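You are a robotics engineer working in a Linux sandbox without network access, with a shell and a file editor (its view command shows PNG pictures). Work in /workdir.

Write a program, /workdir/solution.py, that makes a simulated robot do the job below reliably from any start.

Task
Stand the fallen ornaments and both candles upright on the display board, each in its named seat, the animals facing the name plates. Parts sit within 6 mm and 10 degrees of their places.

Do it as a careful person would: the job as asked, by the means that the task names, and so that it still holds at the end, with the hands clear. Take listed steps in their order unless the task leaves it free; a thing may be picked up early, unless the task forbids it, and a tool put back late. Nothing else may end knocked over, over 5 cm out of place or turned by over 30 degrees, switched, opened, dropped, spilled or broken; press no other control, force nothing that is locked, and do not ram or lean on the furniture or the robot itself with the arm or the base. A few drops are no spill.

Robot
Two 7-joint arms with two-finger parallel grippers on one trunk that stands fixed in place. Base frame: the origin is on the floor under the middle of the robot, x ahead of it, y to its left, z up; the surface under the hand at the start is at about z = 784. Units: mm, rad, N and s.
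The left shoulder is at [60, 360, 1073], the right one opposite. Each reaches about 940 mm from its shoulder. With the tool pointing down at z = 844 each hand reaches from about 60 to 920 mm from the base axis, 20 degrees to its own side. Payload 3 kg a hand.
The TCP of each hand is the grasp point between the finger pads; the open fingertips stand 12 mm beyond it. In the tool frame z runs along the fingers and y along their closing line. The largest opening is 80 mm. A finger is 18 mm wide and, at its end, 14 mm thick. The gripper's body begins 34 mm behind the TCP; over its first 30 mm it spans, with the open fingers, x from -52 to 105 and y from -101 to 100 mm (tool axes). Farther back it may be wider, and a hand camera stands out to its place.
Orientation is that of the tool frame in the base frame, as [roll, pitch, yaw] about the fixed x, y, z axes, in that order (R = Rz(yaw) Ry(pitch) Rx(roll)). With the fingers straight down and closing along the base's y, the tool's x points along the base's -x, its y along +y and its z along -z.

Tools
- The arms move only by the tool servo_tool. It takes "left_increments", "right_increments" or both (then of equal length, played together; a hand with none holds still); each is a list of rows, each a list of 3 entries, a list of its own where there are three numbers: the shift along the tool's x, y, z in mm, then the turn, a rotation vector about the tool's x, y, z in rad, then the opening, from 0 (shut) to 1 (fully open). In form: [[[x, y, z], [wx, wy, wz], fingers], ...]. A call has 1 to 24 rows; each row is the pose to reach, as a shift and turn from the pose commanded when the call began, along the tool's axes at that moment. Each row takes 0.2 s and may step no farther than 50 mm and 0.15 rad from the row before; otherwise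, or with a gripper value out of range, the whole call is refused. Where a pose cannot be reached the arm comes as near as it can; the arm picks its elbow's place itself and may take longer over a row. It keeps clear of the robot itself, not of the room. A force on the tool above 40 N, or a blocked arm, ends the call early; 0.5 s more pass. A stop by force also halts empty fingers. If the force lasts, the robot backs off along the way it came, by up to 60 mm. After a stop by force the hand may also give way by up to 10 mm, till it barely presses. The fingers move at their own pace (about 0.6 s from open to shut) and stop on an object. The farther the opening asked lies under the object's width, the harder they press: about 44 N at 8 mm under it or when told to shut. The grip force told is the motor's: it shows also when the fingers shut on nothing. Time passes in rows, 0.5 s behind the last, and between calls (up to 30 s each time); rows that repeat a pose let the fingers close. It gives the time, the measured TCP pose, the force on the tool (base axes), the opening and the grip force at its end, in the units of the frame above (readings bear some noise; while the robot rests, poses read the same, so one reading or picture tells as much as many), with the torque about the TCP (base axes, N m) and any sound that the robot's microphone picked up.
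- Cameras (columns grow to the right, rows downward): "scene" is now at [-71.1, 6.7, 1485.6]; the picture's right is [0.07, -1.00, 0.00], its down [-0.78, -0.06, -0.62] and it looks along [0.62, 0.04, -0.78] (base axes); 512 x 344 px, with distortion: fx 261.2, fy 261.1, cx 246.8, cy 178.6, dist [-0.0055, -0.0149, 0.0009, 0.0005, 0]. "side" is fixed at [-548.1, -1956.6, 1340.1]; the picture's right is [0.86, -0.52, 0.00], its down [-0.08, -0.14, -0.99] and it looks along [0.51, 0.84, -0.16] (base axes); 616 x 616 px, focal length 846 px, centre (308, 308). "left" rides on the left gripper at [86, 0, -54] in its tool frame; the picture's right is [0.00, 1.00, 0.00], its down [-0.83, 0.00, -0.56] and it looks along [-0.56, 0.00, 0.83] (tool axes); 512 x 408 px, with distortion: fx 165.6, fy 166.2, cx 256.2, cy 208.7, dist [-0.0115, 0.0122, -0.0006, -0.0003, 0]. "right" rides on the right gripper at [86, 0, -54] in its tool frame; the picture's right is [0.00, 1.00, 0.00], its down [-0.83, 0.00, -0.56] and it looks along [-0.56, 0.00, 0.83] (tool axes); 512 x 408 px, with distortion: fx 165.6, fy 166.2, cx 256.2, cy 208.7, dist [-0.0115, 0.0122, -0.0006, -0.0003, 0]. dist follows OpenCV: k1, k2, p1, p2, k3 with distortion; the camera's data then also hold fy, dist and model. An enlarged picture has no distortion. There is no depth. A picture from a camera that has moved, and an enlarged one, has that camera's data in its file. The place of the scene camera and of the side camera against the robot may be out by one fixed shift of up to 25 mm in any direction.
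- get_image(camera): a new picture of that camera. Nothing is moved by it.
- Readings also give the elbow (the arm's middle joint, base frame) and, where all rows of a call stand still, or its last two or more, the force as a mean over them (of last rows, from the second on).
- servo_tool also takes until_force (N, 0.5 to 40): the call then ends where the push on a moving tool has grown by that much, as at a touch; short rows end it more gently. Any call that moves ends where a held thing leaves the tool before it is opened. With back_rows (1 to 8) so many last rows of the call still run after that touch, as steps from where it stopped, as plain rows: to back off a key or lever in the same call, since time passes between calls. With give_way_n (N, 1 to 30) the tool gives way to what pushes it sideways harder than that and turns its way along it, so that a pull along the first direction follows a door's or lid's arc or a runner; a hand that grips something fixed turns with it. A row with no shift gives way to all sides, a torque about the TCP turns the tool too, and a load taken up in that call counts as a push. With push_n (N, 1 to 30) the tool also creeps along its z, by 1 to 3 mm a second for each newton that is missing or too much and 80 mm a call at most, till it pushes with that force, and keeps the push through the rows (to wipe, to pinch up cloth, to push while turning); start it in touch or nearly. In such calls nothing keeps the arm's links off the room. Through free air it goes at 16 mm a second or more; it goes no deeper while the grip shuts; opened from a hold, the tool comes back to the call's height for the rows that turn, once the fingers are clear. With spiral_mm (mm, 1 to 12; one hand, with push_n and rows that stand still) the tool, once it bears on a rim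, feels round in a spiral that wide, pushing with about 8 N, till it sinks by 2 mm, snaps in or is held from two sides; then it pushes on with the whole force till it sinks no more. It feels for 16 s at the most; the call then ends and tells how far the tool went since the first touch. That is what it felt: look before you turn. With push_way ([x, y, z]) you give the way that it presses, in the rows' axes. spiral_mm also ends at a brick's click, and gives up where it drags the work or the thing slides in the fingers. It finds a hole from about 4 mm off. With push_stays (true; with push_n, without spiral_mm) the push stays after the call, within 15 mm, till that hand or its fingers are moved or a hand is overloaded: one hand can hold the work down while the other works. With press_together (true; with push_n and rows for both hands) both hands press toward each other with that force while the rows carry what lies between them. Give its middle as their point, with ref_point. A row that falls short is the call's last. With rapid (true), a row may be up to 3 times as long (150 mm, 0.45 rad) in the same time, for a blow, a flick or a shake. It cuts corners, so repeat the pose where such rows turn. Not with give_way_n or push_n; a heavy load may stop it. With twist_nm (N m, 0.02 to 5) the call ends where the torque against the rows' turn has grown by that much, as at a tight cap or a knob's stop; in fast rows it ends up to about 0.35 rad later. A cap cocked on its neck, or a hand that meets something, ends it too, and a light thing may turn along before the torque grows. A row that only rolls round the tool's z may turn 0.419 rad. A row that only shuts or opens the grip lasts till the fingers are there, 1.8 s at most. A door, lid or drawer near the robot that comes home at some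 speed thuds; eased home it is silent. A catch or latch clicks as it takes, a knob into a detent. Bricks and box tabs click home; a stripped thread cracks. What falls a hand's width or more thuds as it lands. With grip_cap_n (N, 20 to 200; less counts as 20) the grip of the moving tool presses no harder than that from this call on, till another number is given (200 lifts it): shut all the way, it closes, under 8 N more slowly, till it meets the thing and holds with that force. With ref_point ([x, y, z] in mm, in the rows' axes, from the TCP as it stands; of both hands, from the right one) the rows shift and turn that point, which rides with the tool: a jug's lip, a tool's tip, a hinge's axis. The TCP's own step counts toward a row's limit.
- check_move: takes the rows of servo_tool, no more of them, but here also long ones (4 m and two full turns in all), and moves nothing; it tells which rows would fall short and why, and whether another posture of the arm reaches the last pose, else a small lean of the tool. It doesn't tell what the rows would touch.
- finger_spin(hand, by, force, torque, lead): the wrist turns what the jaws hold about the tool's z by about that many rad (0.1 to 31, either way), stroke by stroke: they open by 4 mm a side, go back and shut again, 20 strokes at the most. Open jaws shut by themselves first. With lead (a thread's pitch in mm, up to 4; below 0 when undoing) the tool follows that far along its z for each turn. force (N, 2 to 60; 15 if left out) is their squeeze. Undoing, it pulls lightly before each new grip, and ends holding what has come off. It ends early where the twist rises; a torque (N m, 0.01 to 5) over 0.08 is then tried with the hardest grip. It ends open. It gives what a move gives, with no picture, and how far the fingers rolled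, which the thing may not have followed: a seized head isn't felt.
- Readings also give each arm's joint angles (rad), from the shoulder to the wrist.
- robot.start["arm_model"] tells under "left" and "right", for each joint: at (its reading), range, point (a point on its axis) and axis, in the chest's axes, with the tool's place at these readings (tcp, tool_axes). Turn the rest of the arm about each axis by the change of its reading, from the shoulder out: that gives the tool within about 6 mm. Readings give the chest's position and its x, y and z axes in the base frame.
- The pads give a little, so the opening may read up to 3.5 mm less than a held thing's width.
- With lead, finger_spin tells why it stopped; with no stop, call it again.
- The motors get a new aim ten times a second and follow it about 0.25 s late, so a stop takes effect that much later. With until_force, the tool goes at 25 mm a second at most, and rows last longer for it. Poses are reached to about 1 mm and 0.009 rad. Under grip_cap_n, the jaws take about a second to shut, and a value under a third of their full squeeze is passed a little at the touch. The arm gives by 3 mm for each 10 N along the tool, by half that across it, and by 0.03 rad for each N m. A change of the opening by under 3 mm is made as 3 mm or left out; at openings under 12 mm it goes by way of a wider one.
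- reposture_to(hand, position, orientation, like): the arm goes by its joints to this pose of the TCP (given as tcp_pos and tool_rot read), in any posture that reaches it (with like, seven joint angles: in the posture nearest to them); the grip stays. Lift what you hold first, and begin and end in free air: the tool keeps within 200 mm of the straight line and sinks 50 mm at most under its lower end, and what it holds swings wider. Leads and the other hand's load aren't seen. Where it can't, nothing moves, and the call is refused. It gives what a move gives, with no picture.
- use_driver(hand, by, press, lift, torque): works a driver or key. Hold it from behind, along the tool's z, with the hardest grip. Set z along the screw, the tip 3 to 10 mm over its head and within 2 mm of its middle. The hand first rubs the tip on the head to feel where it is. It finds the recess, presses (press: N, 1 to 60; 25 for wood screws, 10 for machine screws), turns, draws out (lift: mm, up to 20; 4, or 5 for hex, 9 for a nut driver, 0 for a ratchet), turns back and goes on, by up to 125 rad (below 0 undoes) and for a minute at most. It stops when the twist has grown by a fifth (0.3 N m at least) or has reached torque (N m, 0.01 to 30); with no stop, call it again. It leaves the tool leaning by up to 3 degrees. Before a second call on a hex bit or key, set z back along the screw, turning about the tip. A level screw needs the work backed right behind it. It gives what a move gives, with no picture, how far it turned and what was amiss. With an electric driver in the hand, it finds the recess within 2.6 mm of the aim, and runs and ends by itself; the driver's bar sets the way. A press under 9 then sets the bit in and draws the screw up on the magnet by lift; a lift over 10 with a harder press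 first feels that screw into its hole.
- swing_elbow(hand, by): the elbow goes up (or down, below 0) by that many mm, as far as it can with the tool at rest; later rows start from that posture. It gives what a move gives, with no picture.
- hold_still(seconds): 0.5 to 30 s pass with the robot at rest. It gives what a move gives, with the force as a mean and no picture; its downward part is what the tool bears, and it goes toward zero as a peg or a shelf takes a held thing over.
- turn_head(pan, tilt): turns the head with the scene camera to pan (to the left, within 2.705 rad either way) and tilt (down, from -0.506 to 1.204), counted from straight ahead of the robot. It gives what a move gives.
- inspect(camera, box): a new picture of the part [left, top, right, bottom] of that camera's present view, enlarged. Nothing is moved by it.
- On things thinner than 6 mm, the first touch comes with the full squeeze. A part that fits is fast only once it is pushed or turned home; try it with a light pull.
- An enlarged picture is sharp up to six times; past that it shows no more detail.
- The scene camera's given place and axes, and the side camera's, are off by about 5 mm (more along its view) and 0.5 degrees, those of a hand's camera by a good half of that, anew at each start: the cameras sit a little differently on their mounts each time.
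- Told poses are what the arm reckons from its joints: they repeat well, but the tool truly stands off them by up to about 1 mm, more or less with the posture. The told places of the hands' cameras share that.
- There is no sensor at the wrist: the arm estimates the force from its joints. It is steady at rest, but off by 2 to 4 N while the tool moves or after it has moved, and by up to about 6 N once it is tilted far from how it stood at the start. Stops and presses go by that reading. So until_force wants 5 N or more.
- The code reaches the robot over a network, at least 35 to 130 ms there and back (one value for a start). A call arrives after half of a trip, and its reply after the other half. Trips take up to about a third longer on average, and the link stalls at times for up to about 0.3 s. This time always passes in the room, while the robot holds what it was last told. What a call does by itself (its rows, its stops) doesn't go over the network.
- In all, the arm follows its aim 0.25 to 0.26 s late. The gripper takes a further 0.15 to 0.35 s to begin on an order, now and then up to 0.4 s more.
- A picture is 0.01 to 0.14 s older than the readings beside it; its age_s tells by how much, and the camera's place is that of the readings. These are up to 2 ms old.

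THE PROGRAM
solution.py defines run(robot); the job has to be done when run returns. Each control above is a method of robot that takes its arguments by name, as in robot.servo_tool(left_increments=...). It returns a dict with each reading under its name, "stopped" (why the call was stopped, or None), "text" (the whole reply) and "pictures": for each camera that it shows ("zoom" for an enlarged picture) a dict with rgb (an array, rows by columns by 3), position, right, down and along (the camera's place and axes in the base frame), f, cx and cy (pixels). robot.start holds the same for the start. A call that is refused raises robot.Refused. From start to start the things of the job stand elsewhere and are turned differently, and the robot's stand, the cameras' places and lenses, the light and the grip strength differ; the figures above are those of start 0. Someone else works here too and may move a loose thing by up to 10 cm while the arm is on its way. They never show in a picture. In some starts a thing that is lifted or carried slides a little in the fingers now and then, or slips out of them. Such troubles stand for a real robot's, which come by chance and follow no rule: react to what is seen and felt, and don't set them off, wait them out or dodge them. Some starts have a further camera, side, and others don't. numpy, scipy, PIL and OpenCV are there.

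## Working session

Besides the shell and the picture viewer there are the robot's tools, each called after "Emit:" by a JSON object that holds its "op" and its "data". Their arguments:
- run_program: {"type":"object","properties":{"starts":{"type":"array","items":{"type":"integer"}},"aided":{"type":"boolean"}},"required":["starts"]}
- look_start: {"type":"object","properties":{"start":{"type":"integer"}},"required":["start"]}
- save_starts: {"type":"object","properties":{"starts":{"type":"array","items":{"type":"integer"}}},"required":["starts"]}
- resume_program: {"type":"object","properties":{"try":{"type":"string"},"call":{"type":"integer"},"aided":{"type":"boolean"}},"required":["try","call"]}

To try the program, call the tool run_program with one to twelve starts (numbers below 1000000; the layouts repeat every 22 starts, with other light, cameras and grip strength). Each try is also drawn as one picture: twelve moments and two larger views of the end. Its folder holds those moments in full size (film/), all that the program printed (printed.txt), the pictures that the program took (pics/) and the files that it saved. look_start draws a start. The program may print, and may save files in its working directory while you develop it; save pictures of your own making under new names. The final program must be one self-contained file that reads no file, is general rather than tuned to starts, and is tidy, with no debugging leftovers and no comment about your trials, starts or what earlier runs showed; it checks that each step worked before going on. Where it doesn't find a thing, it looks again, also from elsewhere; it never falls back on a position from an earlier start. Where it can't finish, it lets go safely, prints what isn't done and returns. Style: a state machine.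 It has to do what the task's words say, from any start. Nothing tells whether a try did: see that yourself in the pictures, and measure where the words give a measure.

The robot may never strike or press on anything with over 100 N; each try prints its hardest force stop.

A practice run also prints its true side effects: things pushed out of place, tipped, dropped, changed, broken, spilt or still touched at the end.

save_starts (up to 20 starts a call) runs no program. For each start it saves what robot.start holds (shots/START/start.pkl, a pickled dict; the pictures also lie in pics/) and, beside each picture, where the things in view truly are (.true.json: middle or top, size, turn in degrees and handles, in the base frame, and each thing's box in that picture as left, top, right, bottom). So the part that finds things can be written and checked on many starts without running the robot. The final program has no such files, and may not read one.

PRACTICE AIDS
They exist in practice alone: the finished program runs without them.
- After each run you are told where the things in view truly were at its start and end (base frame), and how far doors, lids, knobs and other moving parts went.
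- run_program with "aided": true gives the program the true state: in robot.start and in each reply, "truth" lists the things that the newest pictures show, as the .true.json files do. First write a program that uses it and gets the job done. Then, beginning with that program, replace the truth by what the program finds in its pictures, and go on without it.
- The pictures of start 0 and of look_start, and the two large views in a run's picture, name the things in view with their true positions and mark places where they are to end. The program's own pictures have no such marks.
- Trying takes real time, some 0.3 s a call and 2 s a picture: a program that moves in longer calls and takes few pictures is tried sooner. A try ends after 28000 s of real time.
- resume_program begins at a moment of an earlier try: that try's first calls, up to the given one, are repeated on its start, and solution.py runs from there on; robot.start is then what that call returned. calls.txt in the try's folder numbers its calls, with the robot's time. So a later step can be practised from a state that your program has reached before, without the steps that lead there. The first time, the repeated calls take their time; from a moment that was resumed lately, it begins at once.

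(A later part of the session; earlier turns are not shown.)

View /workdir/viz/m.png

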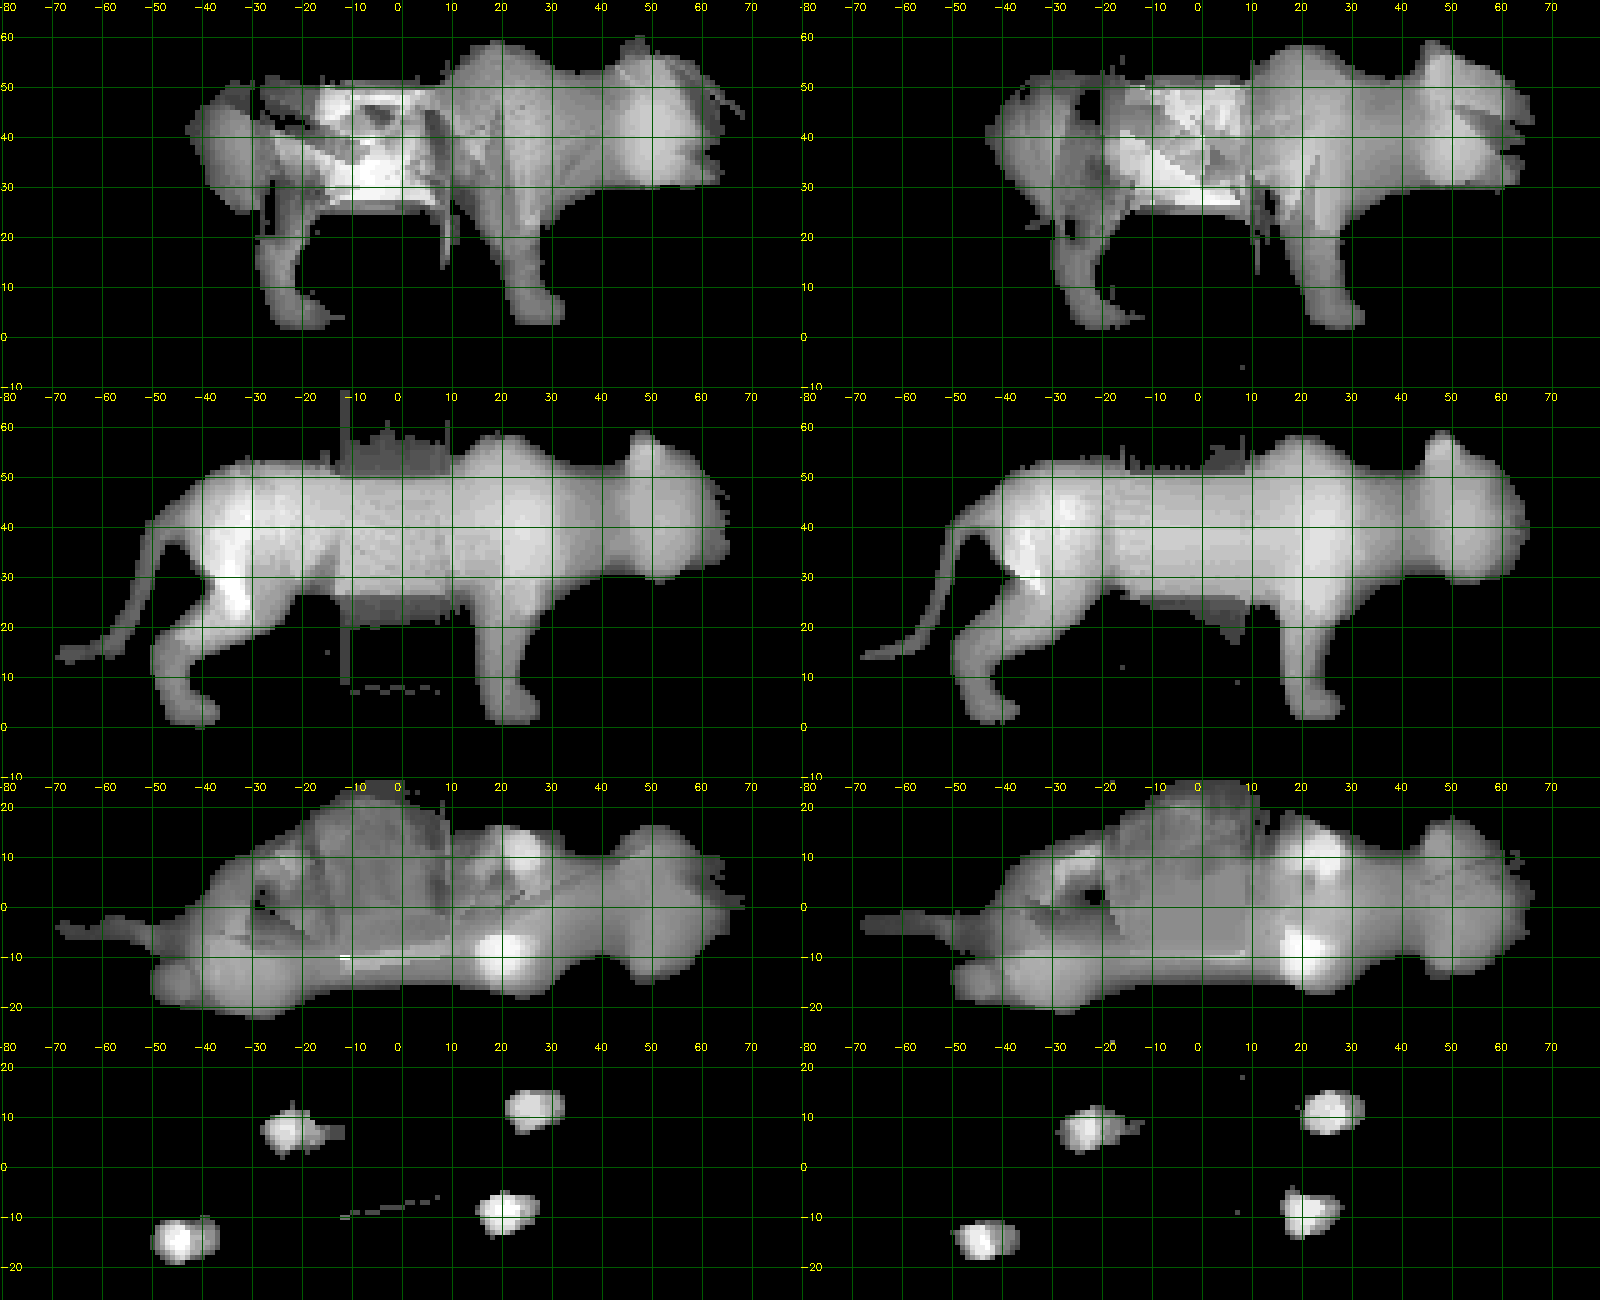

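```bash
cd /workdir && ls src dev tools && wc -l src/*.py && cat dev/bundle.py && cat /tmp/p1.py
```

```text
dev:
base.py
bundle.py
collect.py
common.py
e1.py
e2.py
e3.py
e4.py
e5.py
e6.py
e7.py
e8.py
e9.py
ev1.py
f1.py
fake.py
kin.py
minicell.py
offline.py
plan0.py
record.py
trace.py
turn.py
view.py

src:
10_geometry.py
30_arm.py
35_shapes.py
36_room.py
40_hand.py
50_camera.py
52_board.py
54_finder.py
60_cell.py
62_reach.py
64_survey.py
66_search.py
70_plans.py
80_skills.py
90_job.py

tools:
ba.py
brief.sh
build.sh
cam.py
carve.py
fitlib.py
flowers.npy
grid.py
mont.py
poses0.pkl
poses1.pkl
recal.pkl
rests.py
run.sh
shapes0.py
shapes1.pkl
summ.py
t1.py
   159 src/10_geometry.py
   158 src/30_arm.py
   244 src/35_shapes.py
    43 src/36_room.py
   231 src/40_hand.py
   152 src/50_camera.py
    94 src/52_board.py
   182 src/54_finder.py
    81 src/60_cell.py
    92 src/62_reach.py
    76 src/64_survey.py
   154 src/66_search.py
   228 src/70_plans.py
   158 src/80_skills.py
   161 src/90_job.py
  2213 total
from scipy.optimize import least_squares
def held(v): return [h[4] for h in v.rec['hands'].values() if h[3]][0]
def mk(parts,old): return Shape(parts,old.sign,SIDE_RESTS,[])
def bundle(name,parts,groups,fixed=(),reaches=(4,3,2,1.5,1.5,1.2)):
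    """groups: lists of (view, frame) that share one pose error"""
    old=SHAPES[name]; S0=np.vstack([s for _,_,s in parts]).astype(float); ends=np.cumsum([0]+[len(s) for _,_,s in parts])
    free=np.ones(S0.shape,bool); free[S0[:,1]==0,1]=False
    for k in fixed: free[k]=False
    nS=free.sum(); nG=len(groups); items=[(g,v,f) for g,G in enumerate(groups) for v,f in G]; nV=len(items)
    x=np.zeros(nS+6*nG+3*nV); prior=np.r_[np.full(nS,2.5),np.tile([4,4,4,.08,.08,.08],nG),np.full(3*nV,.4)]
    owner=[(k,side) for k,(_,kind,_) in enumerate(parts) for side in (1,-1)[:1+kind]]
    def unpack(x):
        S=S0.copy(); S[free]+=x[:nS]; G=[twist(t) for t in x[nS:nS+6*nG].reshape(-1,6)]
        return S,[shifted(f@G[g],s) for (g,v,f),s in zip(items,x[nS+6*nG:].reshape(-1,3))]
    ts=np.linspace(0,1,13)[:,None]
    for reach in reaches:
        S,F=unpack(x); sh=mk([(c,k,S[a:b]) for (c,k,_),a,b in zip(parts,ends,ends[1:])],old); R=[]
        for n,((g,v,_),f) in enumerate(zip(items,F)):
            p,nr,pt=sh.outline(f,v.eye,2.0); s=v.sees(p,getattr(v,'screens',()))&~v.camera.cell.in_board(p); p,nr,pt=p[s],nr[s],pt[s]
            if len(p)<10: continue
            o,c=v.edges(p,nr,reach,np.zeros((len(p),3))); k=c>.5; q=p+nr*o[:,None]; L=inverse(f); own=np.array(owner)[pt]
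            A,B=S[ends[own[:,0]]].copy(),S[ends[own[:,0]+1]-1].copy(); A[:,1]*=own[:,1]; B[:,1]*=own[:,1]
            e,ray=apply(L,v.eye),unit(q-v.eye)@f[:3,:3]; C=A[:,None]*(1-ts)+B[:,None]*ts; rel=C[...,:3]-e; perp=rel-ray[:,None]*np.einsum('ntk,nk->nt',rel,ray)[...,None]
            t=ts[(np.linalg.norm(perp,axis=2)-C[...,3]).argmin(1),0]; nl=nr@f[:3,:3]; J=np.zeros((len(p),)+S.shape); gr=np.c_[nl*np.c_[np.ones(len(p)),own[:,1],np.ones(len(p))],np.ones(len(p))]
            np.add.at(J,(np.arange(len(p)),ends[own[:,0]]),gr*(1-t)[:,None]); np.add.at(J,(np.arange(len(p)),ends[own[:,0]+1]-1),gr*t[:,None])
            row=np.zeros((len(p),len(x))); row[:,:nS]=J[:,free]; row[:,nS+6*g:nS+6*g+6]=sensitivity(f,p,nr); row[:,nS+6*nG+3*n:nS+6*nG+3*n+3]=nr
            w=np.sqrt(c*k/(1+(o/(.4*reach))**2))/.8; R.append((row*w[:,None],o*w,o[k]))
        A=np.vstack([r[0] for r in R]+[np.diag(1/prior)]); b=np.concatenate([r[1] for r in R]+[-x/prior]); x+=np.linalg.lstsq(A,b,rcond=None)[0]
        o=np.concatenate([r[2] for r in R]); print(reach,len(o),'median',np.median(np.abs(o)).round(2),'within .6',(np.abs(o)<.6).mean().round(2))
    S,F=unpack(x); return [(c,k,S[a:b]) for (c,k,_),a,b in zip(parts,ends,ends[1:])],[(v,f) for (_,v,_),f in zip(items,F)]
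def regauge(parts,VF,feet):
    """level by the feet (part numbers, lowest sphere of each), origin in the middle of the footprint"""
    P=np.array([s[np.argmin(s[:,2]-s[:,3])] for s in [parts[k][2] for k in feet]]); a=np.polyfit(P[:,0],P[:,2]-P[:,3],1); print('soles',P[:,0],P[:,2]-P[:,3])
    T=inverse(pose(turn(Y,-math.degrees(math.atan(a[0]))),(0,0,a[1]))); new=[(c,k,move_balls(T,s)) for c,k,s in parts]
    B=mk(new,SHAPES['lion']).balls; B=B[(B[:,2]-B[:,3]<6)]; r=np.sqrt(B[:,3]**2-np.maximum(B[:,2]-6,0)**2); lo,hi=(B[:,:2]-r[:,None]).min(0),(B[:,:2]+r[:,None]).max(0); print('footprint',lo,hi,hi-lo)
    T=shifted(T,(-(lo[0]+hi[0])/2,0,0)); print('gauge',six(T))
    return [(c,k,move_balls(T,s)) for c,k,s in parts],[(v,f@inverse(T)) for v,f in VF]
def report(name,parts,VF,n=20):
    for c,k,s in parts: print(f'        ("{c}", {("ONE","PAIR")[k]}, {[tuple(0 if a==0 else float(a) for a in r.round(1)) for r in s]}),')
    sh=mk(parts,SHAPES[name]); print('size',(sh.spheres[:,:3]-sh.spheres[:,3:]).min(0),(sh.spheres[:,:3]+sh.spheres[:,3:]).max(0)); ims=[]
    print('agreement',np.array([agreement(sh,f,v) for v,f in VF]))
    for v,f in VF[::max(1,len(VF)//n)][:n]:
        p=sh.outline(f,v.eye,2.5)[0]; im=draw(v,p,300,cols=v.sees(p)); cv2.putText(im,str(v.number),(3,14),0,.5,(0,255,255),1); ims.append(im)
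    while len(ims)%5: ims.append(ims[0]*0)
    cv2.imwrite('/workdir/viz/m.png',np.vstack([np.hstack(ims[i:i+5]) for i in range(0,len(ims),5)]))
o="orange"
parts=[(o,ONE,[(-29,0,40,12.5),(14,0,38,13)]),(o,PAIR,[(20,5,51,7),(22,8,38,8.5)]),(o,ONE,[(26,0,39,13),(44,0,41,10.5)]),(o,ONE,[(53,0,42,12.5),(65,0,35.5,6)]),
(o,PAIR,[(51,8,37,7)]),(o,PAIR,[(47,11,56,3.4),(49,8,50,3.6)]),
(o,ONE,[(21,9.5,33,7),(25.5,10,6,4)]),(o,ONE,[(25.5,10,5.5,3.8),(30,10,5,3)]),
(o,ONE,[(21,-9.5,33,7),(19.5,-10,5,4)]),(o,ONE,[(19.5,-10,4.5,3.8),(24,-10,4,3)]),
(o,ONE,[(-29,7.5,39,10),(-24,9.5,21,5)]),(o,ONE,[(-24,9.7,21,4.5),(-24,10,7,3.8)]),(o,ONE,[(-23,10,5.5,3.8),(-17.5,10,4.5,3)]),
(o,ONE,[(-31,-7.5,39,10),(-34,-9.5,24,6)]),(o,ONE,[(-34,-9.7,23.5,5.5),(-46.5,-10,15,4)]),(o,ONE,[(-46.7,-10,15,3.8),(-45,-10,4.5,3.8)]),(o,ONE,[(-45,-10,4,3.6),(-40,-10,3.6,3)]),
(o,ONE,[(-40,0,44,3),(-49,0,39,2.6)]),(o,ONE,[(-49.5,0,38,2.4),(-56,0,17,2.3)]),(o,ONE,[(-56,0,17,2.2),(-67,0,14.3,2.1)])]
parts=[(c,k,np.array(s,float)) for c,k,s in parts]; groups=[]
T=pose(turn(Z,4.07),(0,-2.3,0))@pose(None,Z*38)@pose(turn(X,2.3))@pose(None,-Z*38)
for run in ('024_start0','024_start2'):
    d=load_rec(run); groups.append([(v,held(v)@T) for v in [d['view'](i) for i,(c,t) in enumerate(d['tags']) if t=='turn tiger']])
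parts,VF=bundle('tiger',parts,groups); parts,VF=regauge(parts,VF,(7,9,12,16)); report('tiger',parts,VF)
```

```bash
cd /workdir && cat src/10_geometry.py src/35_shapes.py src/36_room.py
```

```text
import functools
import itertools
import math

import cv2
import numpy as np
from scipy import ndimage
from scipy.sparse.csgraph import dijkstra
from scipy.spatial.distance import cdist
from scipy.spatial.transform import Rotation


class Trouble(Exception):
    """A step did not work; the state machine recovers and looks again."""


class Refusal(Trouble):
    """The robot would not do a call, and nothing has moved."""


# ------------------------------------------------------------------ geometry

DEG = math.pi / 180
X, Y, Z = np.eye(3)
HANDS = ("left", "right")


def unit(v):
    v = np.asarray(v, float)
    return v / np.linalg.norm(v, axis=-1, keepdims=True)


def turn(axis, degrees):
    return Rotation.from_rotvec(np.asarray(axis, float) * degrees * DEG).as_matrix()


def rotvec(matrix):
    return Rotation.from_matrix(matrix).as_rotvec()


def pose(rotation=None, position=(0, 0, 0)):
    result = np.eye(4)
    if rotation is not None:
        result[:3, :3] = rotation
    result[:3, 3] = position
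    return result


def inverse(frame):
    return np.linalg.inv(frame)


def apply(frames, points):
    """Points (n, 3) or one point through one frame or a stack of frames."""
    points = np.asarray(points, float)
    moved = np.atleast_2d(points) @ np.swapaxes(frames[..., :3, :3], -1, -2) + frames[..., None, :3, 3]
    return moved[..., 0, :] if points.ndim == 1 else moved


def shifted(frame, shift):
    """The frame moved along the base axes."""
    return pose(None, shift) @ frame


def backed(tool, distance):
    """The tool drawn back along its fingers."""
    return tool @ pose(None, (0, 0, -distance))


def twist(change):
    """A small motion from a shift and a rotation vector."""
    return pose(Rotation.from_rotvec(change[3:]).as_matrix(), change[:3])


def difference(a, b, at=(0, 0, 0)):
    """Distance in mm (of the point 'at') and angle in degrees between two frames."""
    angle = np.linalg.norm(rotvec(a[:3, :3].T @ b[:3, :3])) / DEG
    return float(np.linalg.norm(apply(a, at) - apply(b, at))), float(angle)


def departs(a, b, distance, angle, at=(0, 0, 0)):
    return np.greater(difference(a, b, at), (distance, angle)).any()


def nearest(frames, frame):
    return min(frames, key=lambda one: difference(one, frame)[1])


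def tool_pose(position, approach, closing):
    z = unit(approach)
    y = unit(closing - z * np.dot(closing, z))
    return pose(np.column_stack([np.cross(y, z), y, z]), position)


def looking(eye, target):
    """A frame at the eye whose z points at the target."""
    sight = unit(target - eye)
    return tool_pose(eye, sight, np.eye(3)[np.abs(sight).argmin()])


def hanging(position, yaw=0, lean=0):
    """The tool pointing down, turned about the vertical and leant toward its camera."""
    return pose(turn(Z, yaw) @ turn(Y, 180 - lean), position)


class Boxes:
    """Oriented boxes, each given as (frame, lower corner, upper corner)."""

    def __init__(self, boxes):
        self.boxes = [(frame, np.array(low, float), np.array(high, float)) for frame, low, high in boxes]
        self.axes = np.hstack([frame[:3, :3] for frame, _, _ in self.boxes])
        self.offset = np.hstack([apply(frame, (low + high) / 2) @ frame[:3, :3] for frame, low, high in self.boxes])
        self.half = np.array([(high - low) / 2 for _, low, high in self.boxes])

    def distance(self, points):
        """Signed distance of each point to the nearest box."""
        out = np.abs(points @ self.axes - self.offset).reshape(points.shape[:-1] + self.half.shape) - self.half
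        deepest = np.maximum(np.maximum(out[..., 0], out[..., 1]), out[..., 2])
        out = np.maximum(out, 0)
        return (np.sqrt(np.einsum("...i,...i->...", out, out)) + np.minimum(deepest, 0)).min(-1)

    def cut(self, eye, points, grow):
        """Whether a box, grown a little, lies between the eye and each point."""
        start = (eye @ self.axes - self.offset).reshape(self.half.shape)
        way = ((points - eye) @ self.axes).reshape((-1,) + self.half.shape)
        way[way == 0] = 1e-9
        middle, spread = -start / way, (self.half + grow) / np.abs(way)
        enter, leave = (middle - spread).max(2), (middle + spread).min(2)
        return ((enter < leave) & (enter > 0) & (enter < 1.02)).any(1)

    def edge_points(self, spacing):
        points = []
        for frame, low, high in self.boxes:
            counts = np.ceil((high - low) / spacing).astype(int) + 1
            grid = np.array(list(itertools.product(*map(np.linspace, low, high, counts))))
            points.append(apply(frame, grid[((grid == low) | (grid == high)).sum(1) >= 2]))
        return np.vstack(points)

    def moved(self, frame):
        return [(frame @ own, low, high) for own, low, high in self.boxes]


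def move_balls(frames, balls):
    centres = apply(frames, balls[:, :3])
    return np.concatenate([centres, np.broadcast_to(balls[:, 3:], centres.shape[:-1] + (1,))], -1)


def screened(eye, points, balls):
    """Whether a ball lies between the eye and each point."""
    centres, ranges = balls[:, :3] - eye, np.linalg.norm(points - eye, axis=1, keepdims=True)
    along = ((points - eye) / ranges) @ centres.T
    return (((centres ** 2).sum(1) - along ** 2 < (balls[:, 3] + 1) ** 2) & (along > 0) & (along < ranges)).any(1)


def ball_gaps(moving, fixed):
    """Least gap between each set of moving balls (n, k, 4) and the fixed balls (m, 4)."""
    flat = moving.reshape(-1, 4)
    gaps = (cdist(flat[:, :3], fixed[:, :3]) - fixed[:, 3]).min(1) - flat[:, 3]
    return gaps.reshape(moving.shape[:2]).min(1)


# ------------------------------------------------------- the things of the job

ONE, PAIR, ROUND, SQUARE = range(4)
ALL_ROUND, HALF_ROUND = range(0, 360, 10), range(0, 181, 10)
SIDE_RESTS = ((0, 0), (88, 0), (-88, 0), (113, -4), (-113, -4), (180, -6), (0, 40))


class Grasp:
    """A tool pose in a thing's own frame, with the width that the fingers meet there and what using it costs."""

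    def __init__(self, tool, width, cost=0.0):
        self.tool, self.width, self.cost = tool, width, cost
        self.opening = min(OPENING, 2 * math.ceil((width + 9) / 2))
        self.lean = math.acos(np.clip(-tool[2, 2], -1, 1)) / DEG

    def headroom(self):
        """How far the hand stays above the ground when the thing stands upright."""
        balls = move_balls(self.tool, np.vstack([Gripper.at(self.opening).points, WRIST_BALLS]))
        return (balls[:, 2] - balls[:, 3]).min()


class Shape:
    """A thing's form. Each part is the hull of some spheres (x, y, z, radius) and has one colour.

    The origin is the middle of the footprint, z is up and x is where an animal looks. Rests are the
    (roll, pitch) at which it can lie; the sign is the colour that it is spotted by. A grip is a point,
    a closing line, the angles about that line to come from, and a cost. A disc (z, radius, up or down)
    is a pale round face.
    """

    def __init__(self, parts, sign, rests, grips, folds=1, foliage=(), discs=()):
        self.sign, self.grips, self.folds, self.leafy = sign, grips, folds, bool(foliage)
        self.rests = [turn(Y, pitch) @ turn(X, roll) for roll, pitch in rests]
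        self.discs = discs
        self.foliage = np.array(foliage, float).reshape(-1, 4)
        self.parts, balls = [], [self.foliage]
        for colour, kind, spheres in parts:
            spheres = np.array(spheres, float)
            if kind in (ONE, PAIR):
                for side in (1, -1)[:1 + kind]:
                    self.parts.append((colour, spheres * (1, side, 1, 1)))
                    balls += [self.strung(a, b) for a, b in itertools.combinations_with_replacement(self.parts[-1][1], 2)]
            else:
                self.parts.append((colour, np.vstack([self.ring(sphere, kind, 32 if kind == ROUND else 4) for sphere in spheres])))
                balls.append(self.packed(spheres[0], spheres[-1], kind))
        self.spheres = np.vstack([spheres for _, spheres in self.parts])
        self.balls = np.unique(np.vstack(balls).round(2), axis=0)
        low, high = (self.spheres[:, :3] - self.spheres[:, 3:]).min(0), (self.spheres[:, :3] + self.spheres[:, 3:]).max(0)
        self.centre, self.radius, self.height = (low + high) / 2, np.linalg.norm(high - low) / 2, high[2]
        self.least_width = (high - low).min()
        marked = np.vstack([self.foliage] + [spheres for colour, spheres in self.parts if colour == sign])
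        self.sign_centre = np.average(marked[:, :3], 0, marked[:, 3] ** 2)

    @staticmethod
    def strung(a, b):
        return np.linspace(a, b, 1 + math.ceil(np.linalg.norm((a - b)[:3]) / max(5, 0.8 * min(a[3], b[3]))))

    @staticmethod
    def ring(sphere, kind, count):
        angles = (np.arange(count) / count + 1 / 8) * 2 * math.pi
        around = np.column_stack([np.cos(angles), np.sin(angles)])
        if kind == SQUARE:
            around /= np.abs(around).max(1, keepdims=True)
        return np.hstack([around * sphere[0], np.tile(sphere[2:], (count, 1))])

    def packed(self, bottom, top, kind, radius=7.0):
        """Balls that line the walls of a round or square part."""
        bottom, top = [np.array([x + r - radius, 0, z + end * (r - radius), radius])
                       for (x, _, z, r), end in ((bottom, -1), (top, 1))]
        if top[2] < bottom[2]:
            return np.zeros((0, 4))
        layers = np.linspace(bottom, top, 2 + int((top[2] - bottom[2]) / 12))
        return np.vstack([self.ring(layer, kind, 8 if top[0] < 13 else 16) for layer in layers])

    def silhouettes(self, local, count):
        """Each part's silhouette for an eye that sees the thing at this pose: corners and supporting lines."""
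        angles = np.arange(count) * 2 * math.pi / count
        ways = np.column_stack([np.cos(angles), np.sin(angles)])
        centres, radii = apply(local, self.spheres[:, :3]), self.spheres[:, 3:]
        along, depth = centres[:, :2] @ ways.T, np.maximum(centres[:, 2:], radii + 1)
        reach = (along * depth + radii * np.sqrt(along ** 2 + depth ** 2 - radii ** 2)) / (depth ** 2 - radii ** 2)
        ends = np.cumsum([0] + [len(spheres) for _, spheres in self.parts])
        outermost = np.array([first + reach[first:end].argmax(0) for first, end in zip(ends, ends[1:])])
        lines = reach[outermost, np.arange(count)]
        normals = unit(np.dstack([np.broadcast_to(ways, lines.shape + (2,)), -lines]))
        return centres[outermost] + normals * radii[outermost], lines, ways

    def outline(self, frame, eye, spacing=1.5):
        """Points on the outline as seen from the eye, their outward normals and the part that each belongs to."""
        sight = looking(eye, apply(frame, self.centre))
        corners, lines, ways = self.silhouettes(inverse(sight) @ frame, 48)
        sides = (np.roll(corners, -1, 1) - corners).reshape(-1, 3)
        normals = np.cross(sides, unit(corners.reshape(-1, 3)))
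        lengths = np.linalg.norm(normals, axis=1)
        ends = np.cumsum(lengths)
        stations = np.arange(spacing / 2, ends[-1], spacing)
        side = np.searchsorted(ends, stations)
        points = corners.reshape(-1, 3)[side] + sides[side] * (1 - (ends[side] - stations) / lengths[side])[:, None]
        part = side // len(ways)
        outside = (((points[:, :2] / points[:, 2:]) @ ways.T)[:, None] - lines).max(2) * points[:, 2:]
        outside[np.arange(len(points)), part] = 1
        free = outside.min(1) > 0.05
        pieces = [(apply(sight, points[free]), unit(normals[side[free]]) @ sight[:3, :3].T, part[free])]
        for rim in self.disc_rims(frame, eye):
            across = unit(np.cross(np.roll(rim, -1, 0) - np.roll(rim, 1, 0), rim - eye))
            near = (rim - rim.mean(0)) @ unit(eye - rim.mean(0)) > -2
            pieces.append((rim[near], across[near], np.full(near.sum(), len(self.parts))))
        return [np.concatenate(column) for column in zip(*pieces)]

    def disc_rims(self, frame, eye):
        """The rims of the discs that face the eye."""
        own = apply(inverse(frame), eye)
        return [apply(frame, self.ring((radius, 0, z, 0), ROUND, 48)[:, :3])
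                for z, radius, facing in self.discs if unit(own - Z * z)[2] * facing > 0.2]

    def landmarks(self, frame):
        """A few points spread over the thing."""
        return apply(frame, self.spheres[::1 + len(self.spheres) // 16, :3])

    def lowest(self, frame):
        """Height of the lowest point, foliage aside."""
        return float((apply(frame, self.spheres[:, :3])[:, 2] - self.spheres[:, 3]).min())

    def resting(self, rotation, place):
        """The pose with this rotation that has its centre over a place on the ground."""
        frame = pose(rotation, np.asarray(place, float) - rotation @ self.centre)
        return shifted(frame, Z * (place[2] - self.lowest(frame)))

    def variants(self, frame):
        """All poses that cannot be told from this one."""
        count = 1 if self.leafy else self.folds
        if self.discs and abs(frame[2, 2]) < 0.7:
            frame = tool_pose(frame[:3, 3], frame[:3, 2], Z)
        return np.array([frame @ pose(turn(Z, 360 * k / count)) for k in range(count)])

    def grasps(self):
        """All ways to grip along the grips that keep the hand clear of the thing."""
        found = []
        for point, closing, angles, cost in self.grips:
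            across = unit(np.cross(closing, np.cross(-Z if abs(closing[2]) < 0.7 else Y, closing)))
            for angle, flip, shallow in itertools.product(angles, (1, -1), (0, 3.5)):
                tool = backed(tool_pose(point, turn(closing, angle) @ across, closing * flip), PAD_MIDDLE + shallow)
                balls = move_balls(inverse(tool), self.balls)
                outside = np.maximum(np.abs(balls[:, [0, 2]] - (0, PAD_MIDDLE)) - 9, 0)
                bulge = balls[:, 3] ** 2 - (outside ** 2).sum(1)
                sides, bulge = balls[bulge > 0, 1], np.sqrt(bulge[bulge > 0])
                if not len(sides):
                    continue
                low, high = (sides - bulge).min(), (sides + bulge).max()
                grasp = Grasp(tool @ pose(None, Y * (low + high) / 2), high - low, cost + shallow / 6)
                balls[:, 1] -= (low + high) / 2
                swept = np.vstack([balls + (0, 0, back, 0) for back in (0, 8, 16, 28)])
                slack = (Gripper.at(grasp.opening).boxes.distance(swept[:, :3]) - swept[:, 3]).min()
                pinched = (Gripper.at(grasp.width + 1).boxes.distance(balls[:, :3]) - balls[:, 3]).min()
                if slack > 1.5 and pinched > -0.5 and abs(low + high) < 10:
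                    grasp.cost += max(0, 4 - slack) / 3
                    found.append(grasp)
        return found


def animal_grips(waist, shoulder):
    """By the flanks at the waist or the shoulders, or from back to belly between the legs; each is (x, z)."""
    flanks = [((waist[0], 0, waist[1]), Y, ALL_ROUND, 0)]
    flanks += [((shoulder[0] + ahead, 0, shoulder[1]), Y, range(0, 41, 10), 0.3 + ahead / 6) for ahead in (0, 2.5, 5)]
    return flanks + [((waist[0] - back, 0, waist[1]), turn(X, roll) @ Z, ALL_ROUND, abs(roll) / 100 + back / 20)
                     for roll in range(-40, 41, 10) for back in (0, 3)]


def pot_grips():
    """From each of the four sides, almost level, under the leaves."""
    return [(turn(Z, yaw) @ (-19.5, 0, z), turn(Z, yaw) @ Y, (-90, -84, -78), (62 - z) / 100)
            for yaw in range(0, 360, 90) for z in (24, 30, 40, 62)]


SHAPES = {
    "lion": Shape([
        ("ochre", ONE, [(-19.5, 0, 37.3, 10.8), (17.1, 0, 38.1, 13.6), (-27.7, 0, 39.8, 4.0)]),
        ("brown", ONE, [(31.0, 0, 45.4, 15.6)]),
        ("ochre", ONE, [(43.1, 0, 46.5, 9.1), (53.3, 0, 42.3, 4.8)]),
        ("ochre", PAIR, [(-21.4, 9.9, 29.1, 5.4), (-21.0, 9.8, 4.4, 4.0)]),
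        ("ochre", PAIR, [(21.1, 9.6, 30.0, 5.4), (21.1, 9.4, 4.4, 4.0)]),
        ("ochre", ONE, [(-30.4, 0, 42.3, 1.5), (-41.4, 0, 21.8, 2.5)])],
        "ochre", SIDE_RESTS, animal_grips((0, 37), (21, 33))),
    "panda": Shape([
        ("white", ONE, [(-15.3, 0, 35.0, 15.4), (7.4, 0, 35.9, 16.2)]),
        ("black", ONE, [(19.5, 0, 35.4, 16.8)]),
        ("white", ONE, [(42.0, 0, 40.4, 12.9), (52.5, 0, 37.3, 6.3), (37.2, 0, 40.0, 11.0)]),
        ("black", PAIR, [(41.8, 8.1, 53.1, 3.3)]),
        ("black", PAIR, [(-18.8, 9.4, 23.9, 6.8), (-19.2, 9.4, 6.0, 5.4)]),
        ("black", PAIR, [(19.7, 9.6, 28.0, 7.5), (19.3, 9.6, 6.0, 5.4)]),
        ("black", ONE, [(-10.8, 0, 28.2, 9.8), (13.2, 0, 28.2, 9.7)])],
        "black", SIDE_RESTS, animal_grips((0, 35), (19.5, 34))),
    "rhino": Shape([
        ("slate", ONE, [(-17.2, 0, 36.9, 16.2), (19.1, 0, 37.1, 17.3)]),
        ("slate", ONE, [(31.8, 0, 36.5, 12.6), (54.1, 0, 28.8, 7.4)]),
        ("slate", ONE, [(56.8, 0, 34.9, 3.4), (62.8, 0, 48.7, 0.9)]),
        ("slate", PAIR, [(36.2, 6.5, 50.7, 1.8)]),
        ("slate", PAIR, [(-19.9, 11.0, 30.6, 8.5), (-20.1, 11.1, 6.3, 5.8)]),
        ("slate", PAIR, [(19.9, 10.9, 31.0, 8.6), (20.0, 11.1, 6.3, 5.8)]),
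        ("slate", ONE, [(-33.1, 0, 42.2, 2.0), (-37.2, 0, 28.3, 1.8)])],
        "slate", SIDE_RESTS, animal_grips((0, 36), (20, 33))),
    "tiger": Shape([
        ("orange", ONE, [(-28.3, 0, 40.2, 12.5), (13.8, 0, 37.4, 14.0)]),
        ("orange", PAIR, [(19.5, 5.1, 50.6, 6.9), (18.8, 9.0, 33.0, 7.0)]),
        ("orange", ONE, [(28.6, 0, 38.5, 13.5), (45.5, 0, 40.7, 10.3)]),
        ("orange", ONE, [(53.3, 0, 41.4, 13.4), (65.8, 0, 35.2, 6.2)]),
        ("orange", PAIR, [(45.4, 12.2, 56.3, 3.4), (48.0, 8.0, 50.0, 3.6)]),
        ("orange", PAIR, [(18.5, 9.0, 32.9, 6.7), (23.1, 8.8, 5.0, 3.7)]),
        ("orange", PAIR, [(23.5, 8.6, 4.0, 4.0), (28.1, 8.3, 3.0, 2.8)]),
        ("orange", ONE, [(-29.3, 7.6, 38.0, 8.9), (-22.5, 9.3, 21.1, 5.8)]),
        ("orange", ONE, [(-23.1, 10.0, 20.9, 4.5), (-30.1, 9.5, 13.9, 3.5), (-29.6, 10.2, 4.0, 4.0)]),
        ("orange", ONE, [(-29.2, 9.9, 4.0, 4.0), (-22.9, 9.5, 3.4, 3.4)]),
        ("orange", ONE, [(-29.9, -8.2, 37.9, 10.4), (-26.5, -9.6, 22.7, 5.5)]),
        ("orange", ONE, [(-26.6, -9.8, 22.2, 4.4), (-35.9, -10.7, 13.9, 3.3), (-34.6, -10.0, 3.9, 3.9)]),
        ("orange", ONE, [(-34.5, -9.7, 4.1, 4.1), (-28.0, -10.1, 3.4, 3.2)]),
        ("orange", ONE, [(-40.2, 0, 44.9, 2.8), (-47.3, 0, 38.2, 2.7)]),
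        ("orange", ONE, [(-47.2, 0, 38.0, 2.4), (-53.9, 0, 18.3, 2.4)]),
        ("orange", ONE, [(-53.5, 0, 17.7, 2.1), (-64.7, 0, 13.2, 2.2)])],
        "orange", SIDE_RESTS, animal_grips((-3, 38), (19, 38))),
    "candle": Shape(
        [("gold", ROUND, [(21.5, 0, 2.5, 2.5), (24.7, 0, 61.2, 0.5)])],
        "gold", ((0, 0), (-88, 0), (180, 0)),
        [((0, 0, z), X, HALF_ROUND, abs(z - 33) / 40) for z in (31, 40, 47)] + [((0, 0, 31), Z, (0,), 1.0)],
        folds=12, discs=((0, 15.3, -1), (61.7, 23.4, 1))),
    "spray": Shape([
        ("green", SQUARE, [(15.9, 0, 1.5, 1.5), (16.1, 0, 28.0, 1.5)]),
        ("white", SQUARE, [(16.1, 0, 30.0, 1.5), (16.1, 0, 79.2, 1.5)]),
        ("grey", ROUND, [(10.9, 0, 82.0, 1.2), (10.1, 0, 105.8, 2.0)])],
        "green", ((0, 0), (90, 0)),
        [((0, 0, z), X, HALF_ROUND, abs(z - 46) / 60) for z in (46, 60, 73)], folds=4),
    "flowers": Shape(
        [("white", SQUARE, [(24.0, 0, 3.0, 3.0), (33.2, 0, 78.0, 3.0)])],
        "leaf", ((0, 0), (0, 84)), pot_grips(), folds=4,
        foliage=[(-49, -10, 95, 14), (-2, -36, 98, 18), (10, 0, 114, 33), (-86, -4, 131, 36), (-41, 16, 135, 51),
                 (-34, 64, 138, 29), (-86, -56, 142, 24), (-142, -36, 150, 20), (-34, -88, 154, 27), (-30, -4, 162, 63),
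                 (-96, 12, 168, 48), (-2, -36, 182, 50), (-90, -72, 194, 36), (-106, -136, 198, 27), (-58, -100, 210, 42),
                 (-58, 48, 210, 40), (-16, -114, 222, 42), (-22, 0, 226, 74), (-86, -160, 234, 23), (-134, -144, 240, 36),
                 (-46, -12, 238, 58), (18, -60, 242, 39), (18, 84, 262, 23), (-76, -128, 270, 30), (2, -44, 270, 56),
                 (10, -120, 274, 21), (-18, -32, 282, 49), (26, -76, 298, 40), (34, 62, 302, 32), (18, 0, 294, 44)]),
}


# ---------------------------------------------- the board and the room round it
# Places are in the board's frame: origin in the middle of its top, x away from the name plates.

TABLE_HEIGHT = 784.0
BOARD_HALF = np.array([65.0, 340.0])
BOARD_THICKNESS = 17.0
POCKET_DEPTH, FELT_DEPTH = 6.0, 3.2
PLATE_X, PLATE_Z, PLATE_HALF = -51.8, 1.0, np.array([9.5, 34.6])
SEAT_X = 11.1
TABLE_TOP = (((-340, -380), (417, 385)), ((-340, 0), (-20, 520)))
FURNITURE = (
    ((-333, -369, -800), (417, 1200, -BOARD_THICKNESS)),                      # table
    ((*-BOARD_HALF, -BOARD_THICKNESS), (*BOARD_HALF, 0)),                     # board
    ((412, -1500, -800), (700, 1500, 1500)),                                  # wall
    ((-28, 377, -20), (417, 513, 1500)),                                      # pillar
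    ((-90, 505, -20), (417, 1200, 1500)),                                     # other people's things
    ((200, -1500, -800), (417, -495, -40)),                                   # dresser
    ((355, -1500, -40), (417, -495, 1500)),                                   # mirror
    ((220, -1500, 140), (417, -510, 1500)))                                   # curtain
BEHIND_BOARD = ((70, -480, -20), (417, 385, 205))
FRESHENER = Shape.strung(np.array([0, 0, 20, 46]), np.array([0, 0, 185, 46]))
ROBOT_STAND = ((-400, -500, 0), (170, 500, 742))                              # in the base frame


class Seat:
    def __init__(self, name, y, length, width):
        self.name, self.centre, self.half = name, np.array([SEAT_X, y, 0.0]), np.array([length, width]) / 2
        self.round = name == "candle"

    def poses(self, board):
        """The ways in which its thing may stand in it; an animal has one, facing the name plate."""
        folds = SHAPES[self.name].folds
        return np.array([board @ pose(turn(Z, 180 + 360 * k / folds), self.centre - Z * POCKET_DEPTH) for k in range(folds)])


SEATS = [Seat("spray", 291.1, 38.9, 38.9), Seat("panda", 207.7, 54.9, 36.4), Seat("rhino", 124.3, 57.9, 39.4),
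         Seat("candle", 40.8, 53.4, 53.4), Seat("candle", -42.7, 53.4, 53.4), Seat("lion", -124.2, 57.4, 31.4),
         Seat("tiger", -201.8, 88.4, 33.4), Seat("flowers", -297.6, 59.9, 59.9)]

# The pot comes last, because its flowers overhang the seats beside it.
ORDER = ("panda", "rhino", "lion", "spray", "candle", "candle", "tiger", "flowers")
```

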